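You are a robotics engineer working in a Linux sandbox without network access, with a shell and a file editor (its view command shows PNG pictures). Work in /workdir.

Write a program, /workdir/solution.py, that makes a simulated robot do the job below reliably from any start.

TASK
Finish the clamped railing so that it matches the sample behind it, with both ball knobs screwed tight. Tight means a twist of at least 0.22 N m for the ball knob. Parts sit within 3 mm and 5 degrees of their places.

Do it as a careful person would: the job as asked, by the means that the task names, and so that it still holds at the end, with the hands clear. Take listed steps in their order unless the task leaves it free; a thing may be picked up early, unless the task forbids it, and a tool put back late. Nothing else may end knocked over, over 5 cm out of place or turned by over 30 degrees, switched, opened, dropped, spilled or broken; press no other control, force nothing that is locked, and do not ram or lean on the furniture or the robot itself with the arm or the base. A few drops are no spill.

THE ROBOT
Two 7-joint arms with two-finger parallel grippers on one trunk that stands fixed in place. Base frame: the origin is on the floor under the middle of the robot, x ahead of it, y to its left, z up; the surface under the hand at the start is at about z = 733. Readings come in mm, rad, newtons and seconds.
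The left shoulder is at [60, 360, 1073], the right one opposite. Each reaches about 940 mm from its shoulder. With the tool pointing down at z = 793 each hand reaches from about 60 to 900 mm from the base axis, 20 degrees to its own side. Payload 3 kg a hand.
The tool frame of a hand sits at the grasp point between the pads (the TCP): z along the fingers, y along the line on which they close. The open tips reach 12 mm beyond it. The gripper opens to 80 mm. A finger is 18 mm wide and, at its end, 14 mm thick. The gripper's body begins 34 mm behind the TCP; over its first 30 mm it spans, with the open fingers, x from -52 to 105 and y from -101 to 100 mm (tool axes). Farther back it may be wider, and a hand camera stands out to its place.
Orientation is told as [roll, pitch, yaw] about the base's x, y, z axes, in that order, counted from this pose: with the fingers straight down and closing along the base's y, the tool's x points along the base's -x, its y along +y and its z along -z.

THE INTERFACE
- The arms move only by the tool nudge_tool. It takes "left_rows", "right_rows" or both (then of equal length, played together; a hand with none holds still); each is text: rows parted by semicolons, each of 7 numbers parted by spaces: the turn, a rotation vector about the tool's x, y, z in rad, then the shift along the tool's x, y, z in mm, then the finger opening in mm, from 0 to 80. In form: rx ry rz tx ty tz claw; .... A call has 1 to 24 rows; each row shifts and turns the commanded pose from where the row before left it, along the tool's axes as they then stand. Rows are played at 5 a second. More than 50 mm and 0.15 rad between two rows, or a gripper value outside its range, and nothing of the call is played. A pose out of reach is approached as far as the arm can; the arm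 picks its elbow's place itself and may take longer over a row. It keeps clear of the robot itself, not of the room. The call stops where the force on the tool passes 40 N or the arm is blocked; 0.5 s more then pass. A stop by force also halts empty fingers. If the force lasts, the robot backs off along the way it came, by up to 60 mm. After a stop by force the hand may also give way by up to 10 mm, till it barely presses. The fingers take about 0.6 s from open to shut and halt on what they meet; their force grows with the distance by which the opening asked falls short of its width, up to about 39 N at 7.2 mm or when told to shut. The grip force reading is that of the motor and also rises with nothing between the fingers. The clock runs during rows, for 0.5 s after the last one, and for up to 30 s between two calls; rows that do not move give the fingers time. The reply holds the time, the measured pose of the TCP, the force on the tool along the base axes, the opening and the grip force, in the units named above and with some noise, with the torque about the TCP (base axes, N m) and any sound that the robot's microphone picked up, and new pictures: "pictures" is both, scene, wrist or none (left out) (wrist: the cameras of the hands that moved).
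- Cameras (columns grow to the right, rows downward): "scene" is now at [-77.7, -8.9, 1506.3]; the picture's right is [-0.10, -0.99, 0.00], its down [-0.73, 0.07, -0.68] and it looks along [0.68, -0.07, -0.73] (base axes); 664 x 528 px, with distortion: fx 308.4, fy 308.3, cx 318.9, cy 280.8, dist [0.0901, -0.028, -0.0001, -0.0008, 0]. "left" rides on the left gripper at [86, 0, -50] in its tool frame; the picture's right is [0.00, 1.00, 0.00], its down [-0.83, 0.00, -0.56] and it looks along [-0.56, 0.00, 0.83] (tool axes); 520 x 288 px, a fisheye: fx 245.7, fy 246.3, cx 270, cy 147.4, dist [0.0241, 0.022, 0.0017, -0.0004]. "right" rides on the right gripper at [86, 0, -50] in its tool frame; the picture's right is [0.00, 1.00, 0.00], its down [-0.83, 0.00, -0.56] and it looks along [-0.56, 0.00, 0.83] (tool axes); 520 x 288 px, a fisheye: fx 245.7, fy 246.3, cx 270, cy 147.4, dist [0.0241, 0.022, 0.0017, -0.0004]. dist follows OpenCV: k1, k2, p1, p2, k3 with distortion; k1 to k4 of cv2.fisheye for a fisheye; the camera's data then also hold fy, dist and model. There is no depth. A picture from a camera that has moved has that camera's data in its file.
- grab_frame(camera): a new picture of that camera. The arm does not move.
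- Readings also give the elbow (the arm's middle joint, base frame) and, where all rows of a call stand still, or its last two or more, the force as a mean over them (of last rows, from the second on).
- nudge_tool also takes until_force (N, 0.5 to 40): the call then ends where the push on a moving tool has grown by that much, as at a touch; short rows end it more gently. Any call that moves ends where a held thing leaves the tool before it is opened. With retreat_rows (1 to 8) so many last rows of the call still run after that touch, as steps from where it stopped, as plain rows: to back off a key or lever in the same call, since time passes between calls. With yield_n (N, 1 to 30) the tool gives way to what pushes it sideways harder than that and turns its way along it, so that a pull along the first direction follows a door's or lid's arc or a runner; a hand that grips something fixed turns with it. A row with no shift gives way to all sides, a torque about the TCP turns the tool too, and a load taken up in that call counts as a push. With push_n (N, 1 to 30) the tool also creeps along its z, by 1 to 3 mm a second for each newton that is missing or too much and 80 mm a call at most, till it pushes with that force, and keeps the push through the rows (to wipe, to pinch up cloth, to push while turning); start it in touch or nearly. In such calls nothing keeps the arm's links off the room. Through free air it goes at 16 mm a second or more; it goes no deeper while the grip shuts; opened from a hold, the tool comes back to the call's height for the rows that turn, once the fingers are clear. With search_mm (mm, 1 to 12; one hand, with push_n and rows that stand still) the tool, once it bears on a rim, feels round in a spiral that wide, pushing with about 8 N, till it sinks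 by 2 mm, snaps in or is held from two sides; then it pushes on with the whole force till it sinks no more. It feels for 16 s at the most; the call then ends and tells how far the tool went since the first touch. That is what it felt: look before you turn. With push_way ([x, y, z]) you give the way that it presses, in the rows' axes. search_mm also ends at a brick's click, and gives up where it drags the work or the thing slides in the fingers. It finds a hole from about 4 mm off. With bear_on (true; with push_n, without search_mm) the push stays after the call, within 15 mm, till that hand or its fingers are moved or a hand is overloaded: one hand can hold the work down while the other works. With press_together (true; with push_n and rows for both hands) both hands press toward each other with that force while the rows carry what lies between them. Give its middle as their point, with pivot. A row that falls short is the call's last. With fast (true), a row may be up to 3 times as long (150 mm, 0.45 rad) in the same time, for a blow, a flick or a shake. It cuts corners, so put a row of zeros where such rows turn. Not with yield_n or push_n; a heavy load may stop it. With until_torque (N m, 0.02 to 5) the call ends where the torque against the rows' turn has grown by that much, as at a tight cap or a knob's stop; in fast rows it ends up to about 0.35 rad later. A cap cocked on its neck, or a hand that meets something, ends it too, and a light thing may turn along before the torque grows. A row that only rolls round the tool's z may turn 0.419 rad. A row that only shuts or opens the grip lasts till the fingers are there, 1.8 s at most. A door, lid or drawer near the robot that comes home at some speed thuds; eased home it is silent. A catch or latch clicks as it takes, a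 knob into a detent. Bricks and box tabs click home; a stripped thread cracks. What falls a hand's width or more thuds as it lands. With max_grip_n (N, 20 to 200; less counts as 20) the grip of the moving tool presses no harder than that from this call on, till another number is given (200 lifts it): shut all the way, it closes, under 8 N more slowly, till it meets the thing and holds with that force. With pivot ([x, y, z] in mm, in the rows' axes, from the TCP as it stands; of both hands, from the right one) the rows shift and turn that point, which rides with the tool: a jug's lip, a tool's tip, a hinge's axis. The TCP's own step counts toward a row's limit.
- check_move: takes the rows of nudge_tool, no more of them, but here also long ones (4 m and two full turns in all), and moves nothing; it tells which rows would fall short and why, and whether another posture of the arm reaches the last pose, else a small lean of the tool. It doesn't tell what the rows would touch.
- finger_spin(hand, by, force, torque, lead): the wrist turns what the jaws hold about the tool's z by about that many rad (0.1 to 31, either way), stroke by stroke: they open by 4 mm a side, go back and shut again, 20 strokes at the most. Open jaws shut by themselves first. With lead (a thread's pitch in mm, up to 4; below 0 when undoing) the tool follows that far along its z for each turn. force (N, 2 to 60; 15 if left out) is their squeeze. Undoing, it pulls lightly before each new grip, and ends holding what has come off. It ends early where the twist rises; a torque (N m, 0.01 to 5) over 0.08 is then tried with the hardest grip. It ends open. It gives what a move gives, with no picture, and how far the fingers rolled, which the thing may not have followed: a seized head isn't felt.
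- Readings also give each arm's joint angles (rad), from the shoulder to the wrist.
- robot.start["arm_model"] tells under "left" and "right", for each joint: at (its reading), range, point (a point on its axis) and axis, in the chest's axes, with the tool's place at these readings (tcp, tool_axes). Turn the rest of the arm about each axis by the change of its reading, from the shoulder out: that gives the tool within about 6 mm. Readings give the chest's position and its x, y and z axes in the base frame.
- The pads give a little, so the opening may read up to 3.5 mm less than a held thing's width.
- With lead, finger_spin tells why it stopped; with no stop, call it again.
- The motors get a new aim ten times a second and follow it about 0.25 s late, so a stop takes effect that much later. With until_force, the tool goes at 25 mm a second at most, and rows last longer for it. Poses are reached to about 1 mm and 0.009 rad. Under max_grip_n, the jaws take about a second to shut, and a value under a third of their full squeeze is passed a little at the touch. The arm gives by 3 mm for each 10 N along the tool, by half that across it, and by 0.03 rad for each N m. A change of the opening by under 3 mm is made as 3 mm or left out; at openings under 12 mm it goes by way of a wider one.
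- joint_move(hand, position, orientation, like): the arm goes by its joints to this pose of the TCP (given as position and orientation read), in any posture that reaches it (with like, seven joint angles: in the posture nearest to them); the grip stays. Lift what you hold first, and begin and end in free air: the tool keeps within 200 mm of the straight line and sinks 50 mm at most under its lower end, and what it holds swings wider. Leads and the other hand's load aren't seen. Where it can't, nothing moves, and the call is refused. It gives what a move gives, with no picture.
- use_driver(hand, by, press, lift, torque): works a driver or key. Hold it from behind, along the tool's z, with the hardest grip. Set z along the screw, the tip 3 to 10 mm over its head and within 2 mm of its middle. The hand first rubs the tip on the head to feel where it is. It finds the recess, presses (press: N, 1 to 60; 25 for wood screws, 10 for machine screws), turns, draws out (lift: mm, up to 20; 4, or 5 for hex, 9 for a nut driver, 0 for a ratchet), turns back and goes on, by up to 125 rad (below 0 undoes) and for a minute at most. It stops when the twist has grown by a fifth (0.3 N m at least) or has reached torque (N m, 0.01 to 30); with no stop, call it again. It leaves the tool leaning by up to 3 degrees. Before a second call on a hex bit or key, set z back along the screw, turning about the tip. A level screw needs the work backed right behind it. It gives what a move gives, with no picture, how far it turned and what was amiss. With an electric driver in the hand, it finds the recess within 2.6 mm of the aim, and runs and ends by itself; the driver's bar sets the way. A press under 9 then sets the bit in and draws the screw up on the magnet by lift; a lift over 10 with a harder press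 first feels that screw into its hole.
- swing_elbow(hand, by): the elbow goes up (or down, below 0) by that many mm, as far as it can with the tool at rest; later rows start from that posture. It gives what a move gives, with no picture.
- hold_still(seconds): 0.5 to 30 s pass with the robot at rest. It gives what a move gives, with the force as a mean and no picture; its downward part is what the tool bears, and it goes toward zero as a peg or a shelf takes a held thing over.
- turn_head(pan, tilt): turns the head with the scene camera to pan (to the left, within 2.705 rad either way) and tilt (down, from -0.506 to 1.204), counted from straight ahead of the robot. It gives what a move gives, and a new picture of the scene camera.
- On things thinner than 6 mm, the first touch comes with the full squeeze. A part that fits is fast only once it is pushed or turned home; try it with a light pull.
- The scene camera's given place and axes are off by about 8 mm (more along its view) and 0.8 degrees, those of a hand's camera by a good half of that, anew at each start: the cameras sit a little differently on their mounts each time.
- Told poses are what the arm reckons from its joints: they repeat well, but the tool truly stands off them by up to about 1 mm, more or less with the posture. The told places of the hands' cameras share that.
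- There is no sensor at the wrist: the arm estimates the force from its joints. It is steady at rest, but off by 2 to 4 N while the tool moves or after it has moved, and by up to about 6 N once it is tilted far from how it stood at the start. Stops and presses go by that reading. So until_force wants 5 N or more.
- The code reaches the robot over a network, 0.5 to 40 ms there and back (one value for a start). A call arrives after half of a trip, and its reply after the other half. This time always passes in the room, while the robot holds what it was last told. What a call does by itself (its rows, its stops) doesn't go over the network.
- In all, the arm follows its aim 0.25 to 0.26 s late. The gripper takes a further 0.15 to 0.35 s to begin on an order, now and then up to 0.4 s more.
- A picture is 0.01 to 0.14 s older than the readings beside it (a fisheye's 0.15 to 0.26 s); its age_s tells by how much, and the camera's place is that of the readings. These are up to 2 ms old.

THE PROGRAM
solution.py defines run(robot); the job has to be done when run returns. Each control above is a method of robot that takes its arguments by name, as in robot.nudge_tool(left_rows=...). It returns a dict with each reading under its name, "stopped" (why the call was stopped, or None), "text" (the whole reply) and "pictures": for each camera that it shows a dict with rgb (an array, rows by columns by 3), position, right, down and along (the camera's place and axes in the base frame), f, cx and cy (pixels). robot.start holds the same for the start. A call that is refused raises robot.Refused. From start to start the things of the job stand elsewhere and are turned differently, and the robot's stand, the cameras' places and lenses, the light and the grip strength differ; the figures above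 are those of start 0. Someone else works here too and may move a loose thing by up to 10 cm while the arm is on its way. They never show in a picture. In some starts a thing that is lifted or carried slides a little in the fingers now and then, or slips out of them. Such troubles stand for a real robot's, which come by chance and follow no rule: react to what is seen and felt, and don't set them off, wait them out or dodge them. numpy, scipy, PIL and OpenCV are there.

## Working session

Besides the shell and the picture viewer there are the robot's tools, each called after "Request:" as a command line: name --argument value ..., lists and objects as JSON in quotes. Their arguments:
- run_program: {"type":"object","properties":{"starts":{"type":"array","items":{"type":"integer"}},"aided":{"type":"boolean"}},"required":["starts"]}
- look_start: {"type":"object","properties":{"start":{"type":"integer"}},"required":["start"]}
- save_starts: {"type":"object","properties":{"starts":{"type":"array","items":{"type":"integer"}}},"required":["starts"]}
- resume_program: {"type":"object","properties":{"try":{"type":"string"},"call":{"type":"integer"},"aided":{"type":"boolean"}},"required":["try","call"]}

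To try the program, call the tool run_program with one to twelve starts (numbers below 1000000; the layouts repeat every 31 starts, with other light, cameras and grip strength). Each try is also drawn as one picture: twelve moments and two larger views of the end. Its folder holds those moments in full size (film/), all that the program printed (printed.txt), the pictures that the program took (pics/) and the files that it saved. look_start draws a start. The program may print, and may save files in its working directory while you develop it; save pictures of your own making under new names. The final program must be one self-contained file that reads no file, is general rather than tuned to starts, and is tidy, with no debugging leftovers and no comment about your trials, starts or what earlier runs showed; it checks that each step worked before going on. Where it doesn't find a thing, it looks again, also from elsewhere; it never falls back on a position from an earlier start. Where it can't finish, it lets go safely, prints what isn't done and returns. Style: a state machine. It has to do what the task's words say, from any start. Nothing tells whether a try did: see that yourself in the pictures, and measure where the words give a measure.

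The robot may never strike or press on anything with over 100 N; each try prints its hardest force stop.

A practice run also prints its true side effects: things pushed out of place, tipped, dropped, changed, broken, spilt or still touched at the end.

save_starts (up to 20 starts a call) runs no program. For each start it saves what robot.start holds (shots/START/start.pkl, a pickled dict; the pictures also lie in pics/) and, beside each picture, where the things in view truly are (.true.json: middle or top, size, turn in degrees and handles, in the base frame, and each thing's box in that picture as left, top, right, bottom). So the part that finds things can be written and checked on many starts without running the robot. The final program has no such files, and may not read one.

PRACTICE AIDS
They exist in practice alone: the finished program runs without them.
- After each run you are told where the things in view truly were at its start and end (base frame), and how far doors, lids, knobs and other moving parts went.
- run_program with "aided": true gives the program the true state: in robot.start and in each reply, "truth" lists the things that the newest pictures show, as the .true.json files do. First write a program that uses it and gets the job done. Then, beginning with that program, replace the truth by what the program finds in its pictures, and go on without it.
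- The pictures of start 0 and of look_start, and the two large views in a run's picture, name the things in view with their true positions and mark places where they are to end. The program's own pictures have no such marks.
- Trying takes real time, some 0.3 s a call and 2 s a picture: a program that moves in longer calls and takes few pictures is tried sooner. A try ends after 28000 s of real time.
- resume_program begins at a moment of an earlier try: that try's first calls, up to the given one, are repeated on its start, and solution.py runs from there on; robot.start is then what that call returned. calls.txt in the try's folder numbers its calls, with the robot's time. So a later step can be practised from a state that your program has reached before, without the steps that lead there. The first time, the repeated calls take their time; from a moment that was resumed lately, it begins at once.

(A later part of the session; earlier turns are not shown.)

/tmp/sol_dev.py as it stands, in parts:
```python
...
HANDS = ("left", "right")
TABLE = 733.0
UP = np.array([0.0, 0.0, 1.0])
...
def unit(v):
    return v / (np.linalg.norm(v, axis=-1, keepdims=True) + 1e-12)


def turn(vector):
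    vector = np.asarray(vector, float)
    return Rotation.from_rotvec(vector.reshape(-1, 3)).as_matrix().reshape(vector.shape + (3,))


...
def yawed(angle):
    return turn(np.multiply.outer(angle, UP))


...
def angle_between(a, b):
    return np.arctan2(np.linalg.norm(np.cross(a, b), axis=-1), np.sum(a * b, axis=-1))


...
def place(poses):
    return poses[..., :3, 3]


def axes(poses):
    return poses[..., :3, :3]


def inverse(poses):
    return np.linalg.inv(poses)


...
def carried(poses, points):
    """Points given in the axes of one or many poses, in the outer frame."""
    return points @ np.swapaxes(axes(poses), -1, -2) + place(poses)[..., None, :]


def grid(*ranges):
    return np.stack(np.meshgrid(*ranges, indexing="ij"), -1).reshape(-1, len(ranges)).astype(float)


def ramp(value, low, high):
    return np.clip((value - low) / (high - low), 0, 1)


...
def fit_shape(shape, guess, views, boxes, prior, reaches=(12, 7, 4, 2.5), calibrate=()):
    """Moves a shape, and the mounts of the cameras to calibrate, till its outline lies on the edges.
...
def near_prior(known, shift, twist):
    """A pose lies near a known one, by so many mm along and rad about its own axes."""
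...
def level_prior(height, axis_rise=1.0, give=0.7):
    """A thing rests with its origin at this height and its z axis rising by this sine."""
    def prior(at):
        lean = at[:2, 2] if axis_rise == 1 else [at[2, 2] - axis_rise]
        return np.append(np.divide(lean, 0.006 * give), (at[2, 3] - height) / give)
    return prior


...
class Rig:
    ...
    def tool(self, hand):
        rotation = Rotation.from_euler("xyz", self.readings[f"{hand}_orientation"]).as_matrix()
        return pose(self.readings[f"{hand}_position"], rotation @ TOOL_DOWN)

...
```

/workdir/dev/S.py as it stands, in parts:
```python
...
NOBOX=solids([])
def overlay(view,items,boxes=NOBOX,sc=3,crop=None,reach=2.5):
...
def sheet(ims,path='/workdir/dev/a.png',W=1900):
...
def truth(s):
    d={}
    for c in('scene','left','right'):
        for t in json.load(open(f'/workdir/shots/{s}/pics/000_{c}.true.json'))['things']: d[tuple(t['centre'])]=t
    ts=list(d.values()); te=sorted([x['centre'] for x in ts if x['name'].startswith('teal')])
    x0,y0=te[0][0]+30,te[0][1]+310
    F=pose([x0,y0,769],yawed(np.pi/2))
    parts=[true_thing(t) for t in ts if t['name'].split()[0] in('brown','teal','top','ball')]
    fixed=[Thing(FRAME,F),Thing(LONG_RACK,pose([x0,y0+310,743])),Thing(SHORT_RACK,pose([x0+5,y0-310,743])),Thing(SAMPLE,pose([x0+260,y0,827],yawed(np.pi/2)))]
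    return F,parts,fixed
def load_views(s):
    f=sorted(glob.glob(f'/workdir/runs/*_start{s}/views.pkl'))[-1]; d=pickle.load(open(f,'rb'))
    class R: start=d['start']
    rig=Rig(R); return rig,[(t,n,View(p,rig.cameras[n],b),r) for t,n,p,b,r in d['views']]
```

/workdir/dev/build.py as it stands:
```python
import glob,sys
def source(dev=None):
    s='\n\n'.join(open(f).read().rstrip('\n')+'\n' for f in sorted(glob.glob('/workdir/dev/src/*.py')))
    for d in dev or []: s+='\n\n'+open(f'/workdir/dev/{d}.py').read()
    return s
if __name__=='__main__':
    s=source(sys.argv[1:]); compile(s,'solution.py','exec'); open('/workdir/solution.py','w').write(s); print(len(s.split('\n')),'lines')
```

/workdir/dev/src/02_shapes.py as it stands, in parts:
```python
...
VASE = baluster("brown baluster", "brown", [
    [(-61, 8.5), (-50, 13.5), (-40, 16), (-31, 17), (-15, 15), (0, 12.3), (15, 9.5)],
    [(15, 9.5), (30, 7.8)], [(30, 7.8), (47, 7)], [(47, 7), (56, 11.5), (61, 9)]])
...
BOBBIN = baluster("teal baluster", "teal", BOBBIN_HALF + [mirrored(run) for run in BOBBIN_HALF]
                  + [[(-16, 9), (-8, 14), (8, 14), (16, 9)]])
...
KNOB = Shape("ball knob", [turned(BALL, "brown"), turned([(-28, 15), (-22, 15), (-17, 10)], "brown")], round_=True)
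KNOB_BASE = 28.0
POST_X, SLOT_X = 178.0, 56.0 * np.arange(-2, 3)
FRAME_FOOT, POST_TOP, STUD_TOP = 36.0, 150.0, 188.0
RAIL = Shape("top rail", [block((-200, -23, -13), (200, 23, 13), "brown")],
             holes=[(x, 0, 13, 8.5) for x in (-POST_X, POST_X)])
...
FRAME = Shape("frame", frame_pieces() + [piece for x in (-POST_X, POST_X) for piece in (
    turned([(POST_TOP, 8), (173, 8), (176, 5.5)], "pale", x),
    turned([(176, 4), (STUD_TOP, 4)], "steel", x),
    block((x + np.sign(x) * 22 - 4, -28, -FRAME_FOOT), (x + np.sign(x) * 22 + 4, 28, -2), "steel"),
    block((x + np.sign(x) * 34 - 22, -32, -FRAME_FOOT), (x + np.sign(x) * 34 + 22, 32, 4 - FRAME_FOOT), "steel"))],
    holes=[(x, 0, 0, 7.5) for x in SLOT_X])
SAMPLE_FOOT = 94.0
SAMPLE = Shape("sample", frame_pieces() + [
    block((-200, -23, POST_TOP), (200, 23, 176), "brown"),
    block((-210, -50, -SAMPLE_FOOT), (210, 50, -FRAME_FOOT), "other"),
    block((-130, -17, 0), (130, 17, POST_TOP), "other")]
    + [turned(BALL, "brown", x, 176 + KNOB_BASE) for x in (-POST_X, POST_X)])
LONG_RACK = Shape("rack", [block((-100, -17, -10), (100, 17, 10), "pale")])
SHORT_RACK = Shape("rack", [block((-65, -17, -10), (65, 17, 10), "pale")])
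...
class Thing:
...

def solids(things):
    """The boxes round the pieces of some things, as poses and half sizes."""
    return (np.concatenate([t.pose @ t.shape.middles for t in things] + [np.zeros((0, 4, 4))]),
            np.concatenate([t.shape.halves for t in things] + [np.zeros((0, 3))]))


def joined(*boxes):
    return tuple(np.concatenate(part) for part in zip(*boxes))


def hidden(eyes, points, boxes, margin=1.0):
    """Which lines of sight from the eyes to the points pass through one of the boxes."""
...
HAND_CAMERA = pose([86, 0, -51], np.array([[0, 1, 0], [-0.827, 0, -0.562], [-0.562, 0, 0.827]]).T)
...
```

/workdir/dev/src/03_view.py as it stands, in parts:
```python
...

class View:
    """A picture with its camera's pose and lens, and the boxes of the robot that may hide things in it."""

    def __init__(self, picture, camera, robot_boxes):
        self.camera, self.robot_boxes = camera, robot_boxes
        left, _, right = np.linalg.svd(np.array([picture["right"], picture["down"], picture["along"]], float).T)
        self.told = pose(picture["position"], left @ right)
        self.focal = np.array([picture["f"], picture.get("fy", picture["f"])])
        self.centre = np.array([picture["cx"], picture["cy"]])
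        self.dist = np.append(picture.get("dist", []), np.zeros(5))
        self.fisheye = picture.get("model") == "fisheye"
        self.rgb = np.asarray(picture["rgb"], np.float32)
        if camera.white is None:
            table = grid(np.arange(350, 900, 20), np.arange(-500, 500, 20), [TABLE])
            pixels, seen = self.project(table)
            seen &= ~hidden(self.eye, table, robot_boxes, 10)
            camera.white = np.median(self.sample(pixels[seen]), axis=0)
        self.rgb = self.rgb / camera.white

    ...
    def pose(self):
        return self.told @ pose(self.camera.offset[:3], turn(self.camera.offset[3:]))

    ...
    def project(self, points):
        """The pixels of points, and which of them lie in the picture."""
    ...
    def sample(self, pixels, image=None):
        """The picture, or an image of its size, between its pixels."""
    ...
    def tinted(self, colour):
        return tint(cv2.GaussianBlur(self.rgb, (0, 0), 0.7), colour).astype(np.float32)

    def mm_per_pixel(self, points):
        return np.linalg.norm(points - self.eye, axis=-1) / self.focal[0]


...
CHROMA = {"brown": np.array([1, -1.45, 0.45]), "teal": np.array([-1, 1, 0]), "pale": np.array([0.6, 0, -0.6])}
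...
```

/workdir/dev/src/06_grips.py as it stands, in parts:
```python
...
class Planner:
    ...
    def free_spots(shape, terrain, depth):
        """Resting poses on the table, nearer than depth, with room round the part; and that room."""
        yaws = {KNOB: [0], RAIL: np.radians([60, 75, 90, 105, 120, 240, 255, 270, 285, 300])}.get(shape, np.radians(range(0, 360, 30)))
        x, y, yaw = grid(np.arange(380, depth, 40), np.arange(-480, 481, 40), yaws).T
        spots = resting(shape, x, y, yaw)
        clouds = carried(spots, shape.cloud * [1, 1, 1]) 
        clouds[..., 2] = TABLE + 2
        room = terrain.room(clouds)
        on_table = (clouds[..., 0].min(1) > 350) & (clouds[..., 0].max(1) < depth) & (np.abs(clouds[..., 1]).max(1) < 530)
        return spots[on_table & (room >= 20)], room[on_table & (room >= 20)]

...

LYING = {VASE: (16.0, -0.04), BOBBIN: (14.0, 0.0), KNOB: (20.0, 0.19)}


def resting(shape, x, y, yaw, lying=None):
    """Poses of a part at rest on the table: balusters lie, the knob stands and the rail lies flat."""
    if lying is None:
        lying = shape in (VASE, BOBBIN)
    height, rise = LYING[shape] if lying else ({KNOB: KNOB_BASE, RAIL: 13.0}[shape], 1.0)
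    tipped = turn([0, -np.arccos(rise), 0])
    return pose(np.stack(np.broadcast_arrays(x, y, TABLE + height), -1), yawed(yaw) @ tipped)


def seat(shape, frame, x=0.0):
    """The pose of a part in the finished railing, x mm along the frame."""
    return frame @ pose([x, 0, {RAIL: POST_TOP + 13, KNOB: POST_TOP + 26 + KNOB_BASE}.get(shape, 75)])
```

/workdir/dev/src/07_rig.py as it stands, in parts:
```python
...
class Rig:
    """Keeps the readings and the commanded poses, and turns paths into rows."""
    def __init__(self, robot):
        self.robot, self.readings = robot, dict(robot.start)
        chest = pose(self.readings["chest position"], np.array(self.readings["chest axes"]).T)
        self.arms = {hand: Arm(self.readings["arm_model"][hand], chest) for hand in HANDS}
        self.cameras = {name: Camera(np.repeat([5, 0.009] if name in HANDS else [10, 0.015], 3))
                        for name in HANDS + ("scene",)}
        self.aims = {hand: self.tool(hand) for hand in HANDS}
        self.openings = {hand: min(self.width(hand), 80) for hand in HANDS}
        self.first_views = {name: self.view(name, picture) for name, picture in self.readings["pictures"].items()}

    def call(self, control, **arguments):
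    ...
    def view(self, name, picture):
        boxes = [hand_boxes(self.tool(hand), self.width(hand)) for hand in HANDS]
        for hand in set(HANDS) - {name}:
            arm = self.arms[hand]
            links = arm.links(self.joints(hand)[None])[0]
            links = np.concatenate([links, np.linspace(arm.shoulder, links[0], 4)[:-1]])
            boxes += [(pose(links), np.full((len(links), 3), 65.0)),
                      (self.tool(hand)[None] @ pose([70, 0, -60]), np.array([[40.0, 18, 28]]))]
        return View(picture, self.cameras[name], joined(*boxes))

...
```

Request:
run_program --starts '[3,5,8,11,13,16,24,25,28]' --aided true

```text
start 3: the program ran to its end; ended at 78 s after 38 calls; force stops 0; side effects: none; picture: runs/014_start3/film.png
truly, at the start (base frame, mm): brown vase baluster middle [695.0, -42.0, 749.0], turned 178.0 degrees; teal bobbin baluster middle [710.0, -460.0, 828.0], turned -90.0 degrees; brown vase baluster middle [871.0, 199.0, 749.0], turned -97.0 degrees; teal bobbin baluster middle [780.0, -460.0, 828.0], turned -90.0 degrees; brown vase baluster middle [635.0, 227.0, 749.0], turned 121.0 degrees; top rail middle [564.0, -154.0, 746.0], turned 77.0 degrees; ball knob middle [571.0, -432.0, 757.0], turned -98.0 degrees; ball knob middle [479.0, -417.0, 757.0], turned -75.0 degrees
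truly, at the end (base frame, mm): brown vase baluster middle [695.0, -42.0, 749.0], turned 178.0 degrees; teal bobbin baluster middle [710.0, -460.0, 828.0], turned -90.0 degrees; brown vase baluster middle [871.0, 199.0, 749.0], turned -97.0 degrees; teal bobbin baluster middle [780.0, -460.0, 828.0], turned -90.0 degrees; brown vase baluster middle [635.0, 227.0, 749.0], turned 121.0 degrees; top rail middle [564.0, -154.0, 746.0], turned 77.0 degrees; ball knob middle [571.0, -432.0, 757.0], turned -98.0 degrees; ball knob middle [479.0, -417.0, 757.0], turned -75.0 degrees

start 5: the program ran to its end; ended at 82 s after 38 calls; force stops 0; side effects: none; picture: runs/014_start5/film.png
truly, at the start (base frame, mm): brown vase baluster middle [682.0, -89.0, 760.0], turned -23.0 degrees; teal bobbin baluster middle [760.0, -360.0, 828.0], turned -90.0 degrees; brown vase baluster middle [774.0, 359.0, 749.0], turned -102.0 degrees; teal bobbin baluster middle [830.0, -360.0, 828.0], turned -90.0 degrees; brown vase baluster middle [624.0, 261.0, 749.0], turned -139.0 degrees; top rail middle [634.0, -42.0, 746.0], turned -92.0 degrees; ball knob middle [557.0, -203.0, 757.0], turned 75.0 degrees; ball knob middle [582.0, -339.0, 757.0], turned -63.0 degrees
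truly, at the end (base frame, mm): brown vase baluster middle [682.0, -89.0, 760.0], turned -23.0 degrees; teal bobbin baluster middle [760.0, -360.0, 828.0], turned -90.0 degrees; brown vase baluster middle [774.0, 359.0, 749.0], turned -102.0 degrees; teal bobbin baluster middle [830.0, -360.0, 828.0], turned -90.0 degrees; brown vase baluster middle [624.0, 261.0, 749.0], turned -139.0 degrees; top rail middle [634.0, -42.0, 746.0], turned -92.0 degrees; ball knob middle [557.0, -203.0, 757.0], turned 75.0 degrees; ball knob middle [582.0, -339.0, 757.0], turned -63.0 degrees

start 8: the program ran to its end; ended at 79 s after 38 calls; force stops 0; side effects: none; picture: runs/014_start8/film.png
truly, at the start (base frame, mm): brown vase baluster middle [641.0, 12.0, 749.0], turned 92.0 degrees; teal bobbin baluster middle [710.0, -560.0, 828.0], turned -90.0 degrees; brown vase baluster middle [849.0, -32.0, 749.0], turned 63.0 degrees; teal bobbin baluster middle [780.0, -560.0, 828.0], turned -90.0 degrees; brown vase baluster middle [843.0, -255.0, 749.0], turned 8.0 degrees; top rail middle [595.0, -256.0, 746.0], turned -108.0 degrees; ball knob middle [557.0, -508.0, 757.0], turned -108.0 degrees; ball knob middle [588.0, -599.0, 757.0], turned -131.0 degrees
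truly, at the end (base frame, mm): brown vase baluster middle [641.0, 12.0, 749.0], turned 92.0 degrees; teal bobbin baluster middle [710.0, -560.0, 828.0], turned -90.0 degrees; brown vase baluster middle [849.0, -32.0, 749.0], turned 63.0 degrees; teal bobbin baluster middle [780.0, -560.0, 828.0], turned -90.0 degrees; brown vase baluster middle [843.0, -255.0, 749.0], turned 8.0 degrees; top rail middle [595.0, -256.0, 746.0], turned -108.0 degrees; ball knob middle [557.0, -508.0, 757.0], turned -108.0 degrees; ball knob middle [588.0, -599.0, 757.0], turned -131.0 degrees

start 11: the program ran to its end; ended at 79 s after 39 calls; force stops 0; side effects: none; picture: runs/014_start11/film.png
truly, at the start (base frame, mm): brown vase baluster middle [835.0, 125.0, 749.0], turned -168.0 degrees; teal bobbin baluster middle [660.0, -310.0, 828.0], turned -90.0 degrees; brown vase baluster middle [797.0, 34.0, 749.0], turned 28.0 degrees; teal bobbin baluster middle [730.0, -310.0, 828.0], turned -90.0 degrees; brown vase baluster middle [624.0, 371.0, 749.0], turned 85.0 degrees; top rail middle [553.0, 17.0, 746.0], turned -92.0 degrees; ball knob middle [456.0, -242.0, 757.0], turned 137.0 degrees; ball knob middle [470.0, -348.0, 757.0], turned -66.0 degrees
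truly, at the end (base frame, mm): brown vase baluster middle [835.0, 125.0, 749.0], turned -168.0 degrees; teal bobbin baluster middle [660.0, -310.0, 828.0], turned -90.0 degrees; brown vase baluster middle [797.0, 34.0, 749.0], turned 28.0 degrees; teal bobbin baluster middle [730.0, -310.0, 828.0], turned -90.0 degrees; brown vase baluster middle [624.0, 371.0, 749.0], turned 85.0 degrees; top rail middle [553.0, 17.0, 746.0], turned -92.0 degrees; ball knob middle [456.0, -242.0, 757.0], turned 137.0 degrees; ball knob middle [470.0, -348.0, 757.0], turned -66.0 degrees

start 13: the program ran to its end; ended at 78 s after 39 calls; force stops 0; side effects: none; picture: runs/014_start13/film.png
truly, at the start (base frame, mm): brown vase baluster middle [645.0, -76.0, 749.0], turned 176.0 degrees; teal bobbin baluster middle [660.0, -360.0, 828.0], turned -90.0 degrees; brown vase baluster middle [586.0, 5.0, 760.0], turned 117.0 degrees; teal bobbin baluster middle [730.0, -360.0, 828.0], turned -90.0 degrees; brown vase baluster middle [829.0, 71.0, 749.0], turned -76.0 degrees; top rail middle [532.0, -81.0, 746.0], turned -90.0 degrees; ball knob middle [602.0, -305.0, 757.0], turned -113.0 degrees; ball knob middle [681.0, -458.0, 757.0], turned -68.0 degrees
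truly, at the end (base frame, mm): brown vase baluster middle [645.0, -76.0, 749.0], turned 176.0 degrees; teal bobbin baluster middle [660.0, -360.0, 828.0], turned -90.0 degrees; brown vase baluster middle [586.0, 5.0, 760.0], turned 117.0 degrees; teal bobbin baluster middle [730.0, -360.0, 828.0], turned -90.0 degrees; brown vase baluster middle [829.0, 71.0, 749.0], turned -76.0 degrees; top rail middle [532.0, -81.0, 746.0], turned -90.0 degrees; ball knob middle [602.0, -305.0, 757.0], turned -113.0 degrees; ball knob middle [681.0, -458.0, 757.0], turned -68.0 degrees

start 16: the program ran to its end; ended at 81 s after 41 calls; force stops 0; side effects: none; picture: runs/014_start16/film.png
truly, at the start (base frame, mm): brown vase baluster middle [740.0, 79.0, 749.0], turned 177.0 degrees; teal bobbin baluster middle [760.0, -310.0, 828.0], turned -90.0 degrees; brown vase baluster middle [915.0, 368.0, 749.0], turned -125.0 degrees; teal bobbin baluster middle [830.0, -310.0, 828.0], turned -90.0 degrees; brown vase baluster middle [699.0, 247.0, 749.0], turned -73.0 degrees; top rail middle [675.0, 0.0, 746.0], turned -90.0 degrees; ball knob middle [590.0, -185.0, 757.0], turned -124.0 degrees; ball knob middle [569.0, -352.0, 757.0], turned -73.0 degrees
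truly, at the end (base frame, mm): brown vase baluster middle [740.0, 79.0, 749.0], turned 177.0 degrees; teal bobbin baluster middle [760.0, -310.0, 828.0], turned -90.0 degrees; brown vase baluster middle [915.0, 368.0, 749.0], turned -125.0 degrees; teal bobbin baluster middle [830.0, -310.0, 828.0], turned -90.0 degrees; brown vase baluster middle [699.0, 247.0, 749.0], turned -73.0 degrees; top rail middle [675.0, 0.0, 746.0], turned -90.0 degrees; ball knob middle [590.0, -185.0, 757.0], turned -124.0 degrees; ball knob middle [569.0, -352.0, 757.0], turned -73.0 degrees

start 24: the program ran to its end; ended at 77 s after 38 calls; force stops 0; side effects: none; picture: runs/014_start24/film.png
truly, at the start (base frame, mm): brown vase baluster middle [799.0, -102.0, 749.0], turned 102.0 degrees; teal bobbin baluster middle [710.0, -660.0, 828.0], turned -90.0 degrees; brown vase baluster middle [570.0, -9.0, 749.0], turned -46.0 degrees; teal bobbin baluster middle [780.0, -660.0, 828.0], turned -90.0 degrees; brown vase baluster middle [805.0, -265.0, 749.0], turned -175.0 degrees; top rail middle [625.0, -326.0, 746.0], turned 79.0 degrees; ball knob middle [549.0, -609.0, 757.0], turned -93.0 degrees; ball knob middle [623.0, -746.0, 757.0], turned 24.0 degrees
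truly, at the end (base frame, mm): brown vase baluster middle [799.0, -102.0, 749.0], turned 102.0 degrees; teal bobbin baluster middle [710.0, -660.0, 828.0], turned -90.0 degrees; brown vase baluster middle [570.0, -9.0, 749.0], turned -46.0 degrees; teal bobbin baluster middle [780.0, -660.0, 828.0], turned -90.0 degrees; brown vase baluster middle [805.0, -265.0, 749.0], turned -175.0 degrees; top rail middle [625.0, -326.0, 746.0], turned 79.0 degrees; ball knob middle [549.0, -609.0, 757.0], turned -93.0 degrees; ball knob middle [623.0, -746.0, 757.0], turned 24.0 degrees

start 25: the program ran to its end; ended at 78 s after 38 calls; force stops 0; side effects: none; picture: runs/014_start25/film.png
truly, at the start (base frame, mm): brown vase baluster middle [728.0, 306.0, 749.0], turned -48.0 degrees; teal bobbin baluster middle [760.0, -410.0, 828.0], turned -90.0 degrees; brown vase baluster middle [613.0, 11.0, 749.0], turned 174.0 degrees; teal bobbin baluster middle [830.0, -410.0, 828.0], turned -90.0 degrees; brown vase baluster middle [855.0, -22.0, 749.0], turned -12.0 degrees; top rail middle [699.0, -35.0, 746.0], turned -95.0 degrees; ball knob middle [577.0, -239.0, 757.0], turned -112.0 degrees; ball knob middle [632.0, -490.0, 757.0], turned -128.0 degrees
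truly, at the end (base frame, mm): brown vase baluster middle [728.0, 306.0, 749.0], turned -48.0 degrees; teal bobbin baluster middle [760.0, -410.0, 828.0], turned -90.0 degrees; brown vase baluster middle [613.0, 11.0, 749.0], turned 174.0 degrees; teal bobbin baluster middle [830.0, -410.0, 828.0], turned -90.0 degrees; brown vase baluster middle [855.0, -22.0, 749.0], turned -12.0 degrees; top rail middle [699.0, -35.0, 746.0], turned -95.0 degrees; ball knob middle [577.0, -239.0, 757.0], turned -112.0 degrees; ball knob middle [632.0, -490.0, 757.0], turned -128.0 degrees

start 28: the program ran to its end; ended at 78 s after 39 calls; force stops 0; side effects: none; picture: runs/014_start28/film.png
truly, at the start (base frame, mm): brown vase baluster middle [614.0, 404.0, 749.0], turned 63.0 degrees; teal bobbin baluster middle [660.0, -310.0, 828.0], turned -90.0 degrees; brown vase baluster middle [839.0, 292.0, 749.0], turned -4.0 degrees; teal bobbin baluster middle [730.0, -310.0, 828.0], turned -90.0 degrees; brown vase baluster middle [640.0, 4.0, 749.0], turned -180.0 degrees; top rail middle [566.0, 61.0, 746.0], turned -90.0 degrees; ball knob middle [572.0, -275.0, 757.0], turned -82.0 degrees; ball knob middle [488.0, -270.0, 757.0], turned -106.0 degrees
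truly, at the end (base frame, mm): brown vase baluster middle [614.0, 404.0, 749.0], turned 63.0 degrees; teal bobbin baluster middle [660.0, -310.0, 828.0], turned -90.0 degrees; brown vase baluster middle [839.0, 292.0, 749.0], turned -4.0 degrees; teal bobbin baluster middle [730.0, -310.0, 828.0], turned -90.0 degrees; brown vase baluster middle [640.0, 4.0, 749.0], turned -180.0 degrees; top rail middle [566.0, 61.0, 746.0], turned -90.0 degrees; ball knob middle [572.0, -275.0, 757.0], turned -82.0 degrees; ball knob middle [488.0, -270.0, 757.0], turned -106.0 degrees
```

```bash
cd /workdir/dev; sed -i 's/holes=\[(x, 0, 0, 7.5) for x in SLOT_X\]/holes=[(x, 0, 0, 7.2) for x in SLOT_X]/; s/turned(\[(POST_TOP, 8), (173, 8), (176, 5.5)\], "pale", x)/turned([(POST_TOP, 8), (171, 8), (174, 5.5)], "pale", x)/; s/turned(\[(176, 4), (STUD_TOP, 4)\]/turned([(174, 4), (STUD_TOP, 4)]/' src/02_shapes.py; cat > t7.py <<'E'
from S import *
for s in (0,21,3,5,8,11,13,16,24,25,28):
  line=f'{s:2d}'
  for rigid in (0,1):
    rig,V=load_views(s); F,parts,fixed=truth(s); V=V[1:]
    if rigid:
        for t,n,v,r in V: rig.readings.update(r); v.told=rig.tool(n)@HAND_CAMERA
    vs=[v for t,n,v,r in V]; B=solids(parts)
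    f=fit_shape(FRAME,F,vs,B,level_prior(769,give=.5),reaches=(18,14,10,6,4,2.5,2),calibrate=[rig.cameras[h] for h in HANDS])
    g=[fit_shape(FRAME,f.pose,[v],B,near_prior(f.pose,5,.0005),reaches=(3,2)) for t,n,v,r in V if t=='cal']
    line+=f'  | {place(f.pose)-place(F)} {f.support:.3f} {np.std([place(x.pose) for x in g],0)}'
  print(line)
E
python3 t7.py
```

```text
 0  | [1.55 0.98 0.24] 0.848 [0.68 0.38 0.89]  | [ 0.87  0.59 -0.28] 0.910 [0.13 0.27 0.51]
21  | [0.8  0.95 0.26] 0.879 [0.25 0.77 0.75]  | [0.06 0.89 0.61] 0.884 [0.48 0.83 0.89]
 3  | [-1.29 -0.89 -0.64] 0.777 [1.05 1.18 0.53]  | [-0.44 -0.42 -0.84] 0.826 [0.57 0.44 0.43]
 5  | [1.06 0.58 0.15] 0.810 [0.54 0.47 0.41]  | [ 0.23  0.11 -0.36] 0.853 [0.23 0.54 0.63]
 8  | [ 0.5  -0.21 -0.87] 0.877 [0.28 0.58 0.38]  | [ 0.02 -0.19 -0.18] 0.870 [0.45 0.61 0.45]
11  | [-0.    0.12  0.02] 0.861 [0.59 0.57 0.66]  | [0.02 0.06 0.03] 0.890 [0.2  0.43 0.51]
13  | [ 0.64 -0.23  0.11] 0.719 [1.22 0.53 0.81]  | [-0.21  0.13  0.16] 0.779 [0.65 0.4  0.8 ]
16  | [ 1.13 -0.05 -0.01] 0.886 [0.26 0.54 0.55]  | [ 0.52  0.03 -0.76] 0.907 [0.12 0.27 0.51]
24  | [ 0.33 -0.36 -0.01] 0.881 [0.27 0.25 0.6 ]  | [ 1.03 -0.36 -1.19] 0.881 [0.22 0.33 0.51]
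25  | [0.48 0.52 0.01] 0.816 [0.51 0.37 1.11]  | [ 0.4   0.3  -0.07] 0.853 [0.29 0.51 0.73]
28  | [0.53 0.04 0.27] 0.832 [0.44 0.55 0.33]  | [0.02 0.01 0.42] 0.862 [0.08 0.41 0.33]
```

```bash
cd /workdir/dev/src
python3 - <<'E'
s=open('03_view.py').read()
s=s.replace('''    def __init__(self, picture, camera, robot_boxes):
        self.camera, self.robot_boxes = camera, robot_boxes
        left, _, right = np.linalg.svd(np.array([picture["right"], picture["down"], picture["along"]], float).T)
        self.told = pose(picture["position"], left @ right)
''','''    def __init__(self, picture, told, camera, robot_boxes):
        self.told, self.camera, self.robot_boxes = told, camera, robot_boxes
''')
s=s.replace('''class View:''','''def told_pose(picture):
    left, _, right = np.linalg.svd(np.array([picture["right"], picture["down"], picture["along"]], float).T)
    return pose(picture["position"], left @ right)


class View:''')
open('03_view.py','w').write(s)
s=open('07_rig.py').read()
s=s.replace('''        self.first_views = {name: self.view(name, picture) for name, picture in self.readings["pictures"].items()}
''','''        pictures = self.readings["pictures"]
        self.mounts = {hand: inverse(self.tool(hand)) @ told_pose(pictures[hand]) for hand in HANDS}
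        for name, picture in pictures.items():
            self.view(name, picture)
''')
s=s.replace('''        return View(picture, self.cameras[name], joined(*boxes))''','''        told = self.tool(name) @ self.mounts[name] if name in HANDS else told_pose(picture)
        return View(picture, told, self.cameras[name], joined(*boxes))''')
open('07_rig.py','w').write(s)
s=open('06_grips.py').read()
i=s.index('LYING = {'); tail=s[i:]; open('06_grips.py','w').write(s[:i].rstrip()+'\n')
s=open('02_shapes.py').read()
s=s.replace('''def solids(things):''',tail+'''

def solids(things):''')
open('02_shapes.py','w').write(s)
s=open('../S.py').read()
s=s.replace("rig=Rig(R); return rig,[(t,n,View(p,rig.cameras[n],b),r) for t,n,p,b,r in d['views']]","""rig=Rig(R); out=[]
    for t,n,p,b,r in d['views']: rig.readings.update(r); out.append((t,n,rig.view(n,p),r))
    return rig,out""")
open('../S.py','w').write(s)
E
cat > 04_find.py <<'E'
# ---------------------------------------------------------------- finding things

def tint_at(views, points, colour):
    """How much some points show a colour, in each view; and in which views they can be seen."""
    shown, seen = [], []
    for view in views:
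        pixels, inside = view.project(points)
        shown.append(view.sample(pixels, view.tinted(colour)))
        seen.append(inside)
    return np.array(shown), np.array(seen)


def distinct_best(poses, scores, count, apart):
    best = []
    for k in np.argsort(-scores)[:4000]:
        if all(np.linalg.norm(place(poses[k]) - place(other)) > apart for other in best):
            best.append(poses[k])
        if len(best) == count:
            break
    return best


def likely_poses(views, poses, inside, outside, colour, count):
    """The poses at which some points of a thing show its colour most, and points beside it least."""
    shown, seen = tint_at(views, carried(poses, np.concatenate([inside, outside])), colour)
    mean = (shown * seen).sum(0) / (seen.sum(0) + 0.2)
    return distinct_best(poses, mean[:, :len(inside)].mean(1) - mean[:, len(inside):].mean(1), count, 25)


def crosswise_poses(xs, ys, height):
    x, y, yaw = grid(xs, ys, np.radians(np.arange(60, 121, 6))).T
    return pose(np.stack([x, y, 0 * x + height], 1), yawed(yaw))


FRAME_INSIDE = np.concatenate([grid(np.arange(-140, 141, 56), [0], [-8]), grid([-POST_X, POST_X], [0], [30, 80, 130])])
FRAME_OUTSIDE = np.concatenate([grid([-215, -140, 140, 215], [0], [70, 125]), grid([-120, 0, 120], [45], [-FRAME_FOOT])])


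def find_frame(view):
    """The frame's pose in a picture of the whole table, or None."""
    height = TABLE + FRAME_FOOT
    poses = crosswise_poses(np.arange(500, 900, 12), np.arange(-600, 601, 12), height)
    fits = [fit_shape(FRAME, guess, [view], solids([]), level_prior(height), (20, 14, 9, 6))
            for guess in likely_poses([view], poses, FRAME_INSIDE, FRAME_OUTSIDE, "brown", 5)]
    best = max(fits, key=lambda fit: fit.support)
    return best.pose if best.support > 0.55 and best.count > 100 else None


def find_sample(views, frame):
    """The pose of the finished railing that stands behind the frame, or None."""
    height = TABLE + SAMPLE_FOOT
    x, y, _ = place(frame)
    poses = crosswise_poses(x + np.arange(130, 450, 12), y + np.arange(-350, 351, 12), height)
    inside = np.concatenate([FRAME_INSIDE, grid(np.arange(-160, 161, 64), [0], [163]), grid([-POST_X, POST_X], [0], [204])])
    outside = np.concatenate([grid([-222, -145, 145, 222], [0], [80, 115]), grid([-120, 0, 120], [0], [205])])
    boxes = solids([Thing(FRAME, frame)])
    fits = [fit_shape(SAMPLE, guess, views, boxes, level_prior(height, give=2), (18, 12, 7, 4))
            for guess in likely_poses(views[:1], poses, inside, outside, "brown", 3)]
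    best = max(fits, key=lambda fit: fit.support)
    return best.pose if best.support > 0.45 else None


def read_sample(views, sample, boxes):
    """The shape of the sample's baluster in each slot and whether its foot is down; None if unclear."""
    def share(points, colour):
        shown, seen = tint_at(views, points, colour)
        weights = np.array([inside * ~hidden(view.eye, points, joined(boxes, view.robot_boxes)) / view.mm_per_pixel(points) ** 2
                            * (abs(unit(view.eye - points[0]) @ sample[:3, 0]) < 0.6) for view, inside in zip(views, seen)])
        return (shown * weights).sum() / weights.sum() if weights.sum() > 0.2 else np.nan

    pattern = []
    for x in SLOT_X:
        middle = carried(sample, grid([x], [0], np.arange(40, 101, 10)))
        brown, teal = share(middle, "brown"), share(middle, "teal")
        low, high = (share(carried(sample, grid([x - 12.5, x + 12.5], [0], 75 + s + np.arange(-8, 9, 4))), "brown") for s in (-31, 31))
        if teal > brown + 0.3:
            pattern.append((BOBBIN, True))
        elif brown > teal + 0.3 and abs(low - high) > 0.2:
            pattern.append((VASE, low > high))
        else:
            return None
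    return pattern


def settle(shape, guess, views, boxes, reaches=(12, 7, 4, 2.5)):
    """Fits a loose part: as resting on the table, unless its edges show that it is propped up or tilted."""
    free = fit_shape(shape, guess, views, boxes, near_prior(guess, 15, 0.3), reaches)
    if shape in LYING and abs(guess[2, 2]) < 0.7:
        height, rise = LYING[shape]
    else:
        height, rise = STANDING.get(shape, guess[2, 3] - TABLE), 1
    level = fit_shape(shape, guess if free.support < 0.6 else free.pose, views, boxes, level_prior(TABLE + height, rise), reaches[1:])
    return level if level.count >= 0.93 * free.count else free


class TableMap:
    """The colours that some views show just above the table, without the things already known."""
    CELL, HEIGHT = 3.0, TABLE + 16

    def __init__(self, views, centre, known):
        self.views, self.corner = views, centre[:2] - [450, 660]
        self.size = (290, 440)
        points = grid(*[self.corner[k] + self.CELL * np.arange(self.size[k]) for k in (0, 1)], [self.HEIGHT])
        self.points = points.reshape(*self.size, 3)
        self.tints, self.weights = {colour: [] for colour in CHROMA}, []
        for view in views:
            pixels, seen = view.project(self.points)
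            for colour, maps in self.tints.items():
                maps.append(view.sample(pixels, view.tinted(colour)))
            steepness = unit(view.eye - self.points)[..., 2]
            self.weights.append((seen * ramp(steepness, 0.2, 0.7) / view.mm_per_pixel(self.points)).astype(np.float32))
            self.blank(view, self.weights[-1], carried(view.robot_boxes[0], view.robot_boxes[1][:, None] * grid(*[(-1, 1)] * 3)))
        for thing in known:
            self.explain(thing)

    def blank(self, view, weights, pieces):
        eye = view.eye
        for corners in pieces:
            if corners[:, 2].min() < eye[2] - 10:
                stretch = (eye[2] - self.HEIGHT) / np.maximum(eye[2] - corners[:, 2:], 10)
                cells = (eye[:2] + (corners[:, :2] - eye[:2]) * stretch - self.corner) / self.CELL
                hull = cv2.convexHull(np.round(cells[:, ::-1]).astype(np.int32))
                cv2.fillConvexPoly(weights, hull, 0)
                cv2.polylines(weights, [hull], True, 0, 2)

    def explain(self, thing):
        for view, weights in zip(self.views, self.weights):
            self.blank(view, weights, [carried(thing.pose, piece.corners) for piece in thing.shape.pieces])

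    def evidence(self, colour):
        """From -1 where the views deny a thing of this colour to 1 where they all show one; 0 if unseen."""
        total = sum(self.weights)
        shown = sum(w * t for w, t in zip(self.weights, self.tints[colour]))
        return (2 * shown / (shown + 2.5 * (total - shown) + 1e-6) - 1) * total / (total + 0.05)

    def guesses(self, shape, colour, lying, count):
        """The resting poses at which a shape covers most of a colour and has least of it round it."""
        evidence, best, best_yaw = self.evidence(colour), np.full(self.size, -np.inf), np.zeros(self.size)
        radius = int(np.abs(shape.skin).max() / self.CELL) + 6
        yaws = [0] if shape is KNOB else np.radians(np.arange(0, 360, 6) if shape is VASE else np.arange(0, 180, 4))
        for yaw in yaws:
            body, at = np.zeros((2 * radius + 1,) * 2, np.float32), resting(shape, 0, 0, yaw, lying)
            for piece in shape.pieces:
                if piece.colour == colour:
                    cells = carried(at, piece.corners)[:, 1::-1] / self.CELL + radius
                    cv2.fillConvexPoly(body, cv2.convexHull(np.round(cells).astype(np.int32)), 1)
            ring = cv2.dilate(body, np.ones((9, 9))) - cv2.dilate(body, np.ones((3, 3)))
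            score = cv2.filter2D(evidence, -1, body / body.sum() - 0.5 * ring / ring.sum(), borderType=cv2.BORDER_CONSTANT)
            best_yaw[score > best], best = yaw, np.maximum(best, score)
        near = np.flatnonzero(best > 0.15)
        if not len(near):
            return []
        x, y, _ = self.points.reshape(-1, 3)[near].T
        return distinct_best(resting(shape, x, y, best_yaw.ravel()[near], lying), best.ravel()[near], count, 30)

    def standing_guesses(self, colour, height, count):
        """Places where a baluster of this colour may stand with its middle at a height."""
        feet = self.points[::2, ::2].reshape(-1, 3) * [1, 1, 0] + height * UP
        shown, seen = tint_at(self.views, feet[:, None] + grid([0], [0], [-55, -22, 0, 22, 65]), colour)
        return distinct_best(pose(feet), ((shown * seen).sum(0) / (seen.sum(0) + 0.5)).mean(1), count, 30)


def overlaps(shape, at, things):
    """Whether the core of a part at this pose would lie inside other things."""
    boxes, halves = solids(things)
    inner = carried(inverse(boxes), carried(at, place(shape.middles)))
    return (np.abs(inner) < halves[:, None] - 3).all(-1).any(0).mean() > 0.2


def trusted(fit):
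    return fit.support > 0.55 and fit.count >= 25


def find_parts(views, frame, known, wanted):
    """Finds things of the wanted shapes on the table, the plainest first."""
    table, found, wanted = TableMap(views, place(frame), known), [], list(wanted)
    for least in (0.75, 0.55):
        for shape in (BOBBIN, LONG_RACK, SHORT_RACK, RAIL, KNOB, VASE):
            colour = shape.pieces[-1].colour
            while shape in wanted:
                guesses = table.guesses(shape, colour, shape in (VASE, BOBBIN), 3)
                if shape is BOBBIN:
                    guesses += table.standing_guesses(colour, TABLE + STANDING[BOBBIN], 3 + sum(t.shape is shape for t in known))
                if shape is VASE:
                    guesses += [pose(place(g), yawed(np.pi) @ axes(g)) for g in guesses]
                boxes, best = solids(known + found), None
                for guess in guesses:
                    if not overlaps(shape, guess, known + found):
                        near = sorted(views, key=lambda view: np.linalg.norm(view.eye - place(guess))
                                      + 1e4 * (not view.project(place(guess))[1]))[:7]
                        fit = settle(shape, guess, near, boxes)
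                        if trusted(fit) and fit.support > least and not overlaps(shape, fit.pose, known + found):
                            best = fit if best is None or fit.support > best.support else best
                            if shape is not VASE or fit.support > 0.88:
                                break
                if best is None:
                    break
                found.append(Thing(shape, best.pose))
                table.explain(found[-1])
                wanted.remove(shape)
    return found
E
python3 - <<'E'
s=open('02_shapes.py').read()
i=s.index('LYING = {'); j=s.index('def seat(')
s=s[:i]+'''LYING = {VASE: (16.0, -0.04), BOBBIN: (14.0, 0.0), KNOB: (20.0, 0.19)}
STANDING = {BOBBIN: 95.0, KNOB: KNOB_BASE, RAIL: 13.0, LONG_RACK: 10.0, SHORT_RACK: 10.0}


def resting(shape, x, y, yaw, lying):
    """Poses of a thing at rest on the table."""
    height, rise = LYING[shape] if lying else (STANDING[shape], 1.0)
    return pose(np.stack(np.broadcast_arrays(x, y, TABLE + height), -1), yawed(yaw) @ turn([0, -np.arccos(rise), 0]))


'''+s[j:]
open('02_shapes.py','w').write(s)
s=open('06_grips.py').read()
s=s.replace("spots = resting(shape, x, y, yaw)","spots = resting(shape, x, y, yaw, shape in (VASE, BOBBIN))").replace("shape.cloud * [1, 1, 1]) ","shape.cloud)")
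open('06_grips.py','w').write(s)
E
cd ..; cat > t8.py <<'E'
from S import *
def err(t,parts):
    c=[p for p in parts if p.shape is t.shape]
    if not c: return ''
    p=min(c,key=lambda p:np.linalg.norm(place(p.pose)-place(t.pose))); k=0 if t.shape is RAIL else 2
    a=np.degrees(angle_between(p.pose[:3,k],t.pose[:3,k])); a=min(a,180-a) if t.shape is not VASE else a
    return f'{t.shape.name[:2]}{np.round(place(t.pose)-place(p.pose),1)}{a:.0f}'.replace('  ',' ')
if __name__=='__main__':
  for s in map(int,sys.argv[1:]):
    rig,V=load_views(s); F,parts,fixed=truth(s); vs=[v for t,n,v,r in V]; t0=time.time()
    F1=find_frame(vs[0]); t1=time.time()
    f=fit_shape(FRAME,F1,vs,NOBOX,level_prior(769,give=.5),reaches=(30,22,16,12,8,6,4,2.5,2),calibrate=list(rig.cameras.values())); t2=time.time()
    S=find_sample(vs,f.pose); known=[Thing(FRAME,f.pose),Thing(SAMPLE,S)]
    pat=read_sample(vs,S,solids(known[:1])); t3=time.time()
    found=find_parts(vs,f.pose,known,[VASE]*3+[BOBBIN]*2+[KNOB]*2+[RAIL,LONG_RACK,SHORT_RACK]); t4=time.time()
    print(s,place(F1)-place(F),place(f.pose)-place(F),round(f.support,2),'S',(place(S)-place(F)).round(),pat and ''.join(p[0].name[0]+'_^'[not p[1]] for p in pat),len(found),np.round(np.diff([t0,t1,t2,t3,t4]),1))
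    print('   ',' '.join(err(t,parts) if t.shape.name!='rack' else f'rack{(place(t.pose)-place(F)).round()}' for t in found))
    pickle.dump([(['FRAME','SAMPLE','VASE','BOBBIN','KNOB','RAIL','LONG_RACK','SHORT_RACK'][[FRAME,SAMPLE,VASE,BOBBIN,KNOB,RAIL,LONG_RACK,SHORT_RACK].index(t.shape)],t.pose) for t in known+found],open(f'/tmp/found{s}.pkl','wb'))
  sheet([overlay(V[k][2],[(t.shape,t.pose) for t in known[1:]+found],sc=1.8) for k in (1,3,6,8,11,13)])
E
python3 t8.py 0
```

```text
0 [10.3   2.41 -0.14] [ 0.87  0.58 -0.28] 0.9 S [249. -29.  59.] b_t_b_t_b_ 10 [0.3 0.9 1.1 8.8]
    te[ 1.3 0.2 -0.5]0 te[ 1.4 0.1 -0.4]0 rack[-20. 312. -28.] br[ 0.4 0.6 -0.6]0 br[ 0.6 1.3 -0.6]0 br[ 0.4 0.6 -1. ]1 rack[   6. -312.  -27.] to[ 0.6 0.8 -0.4]0 ba[ 1.6 0.2 -0.9]0 ba[ 1.  0.3 -1.2]0
```

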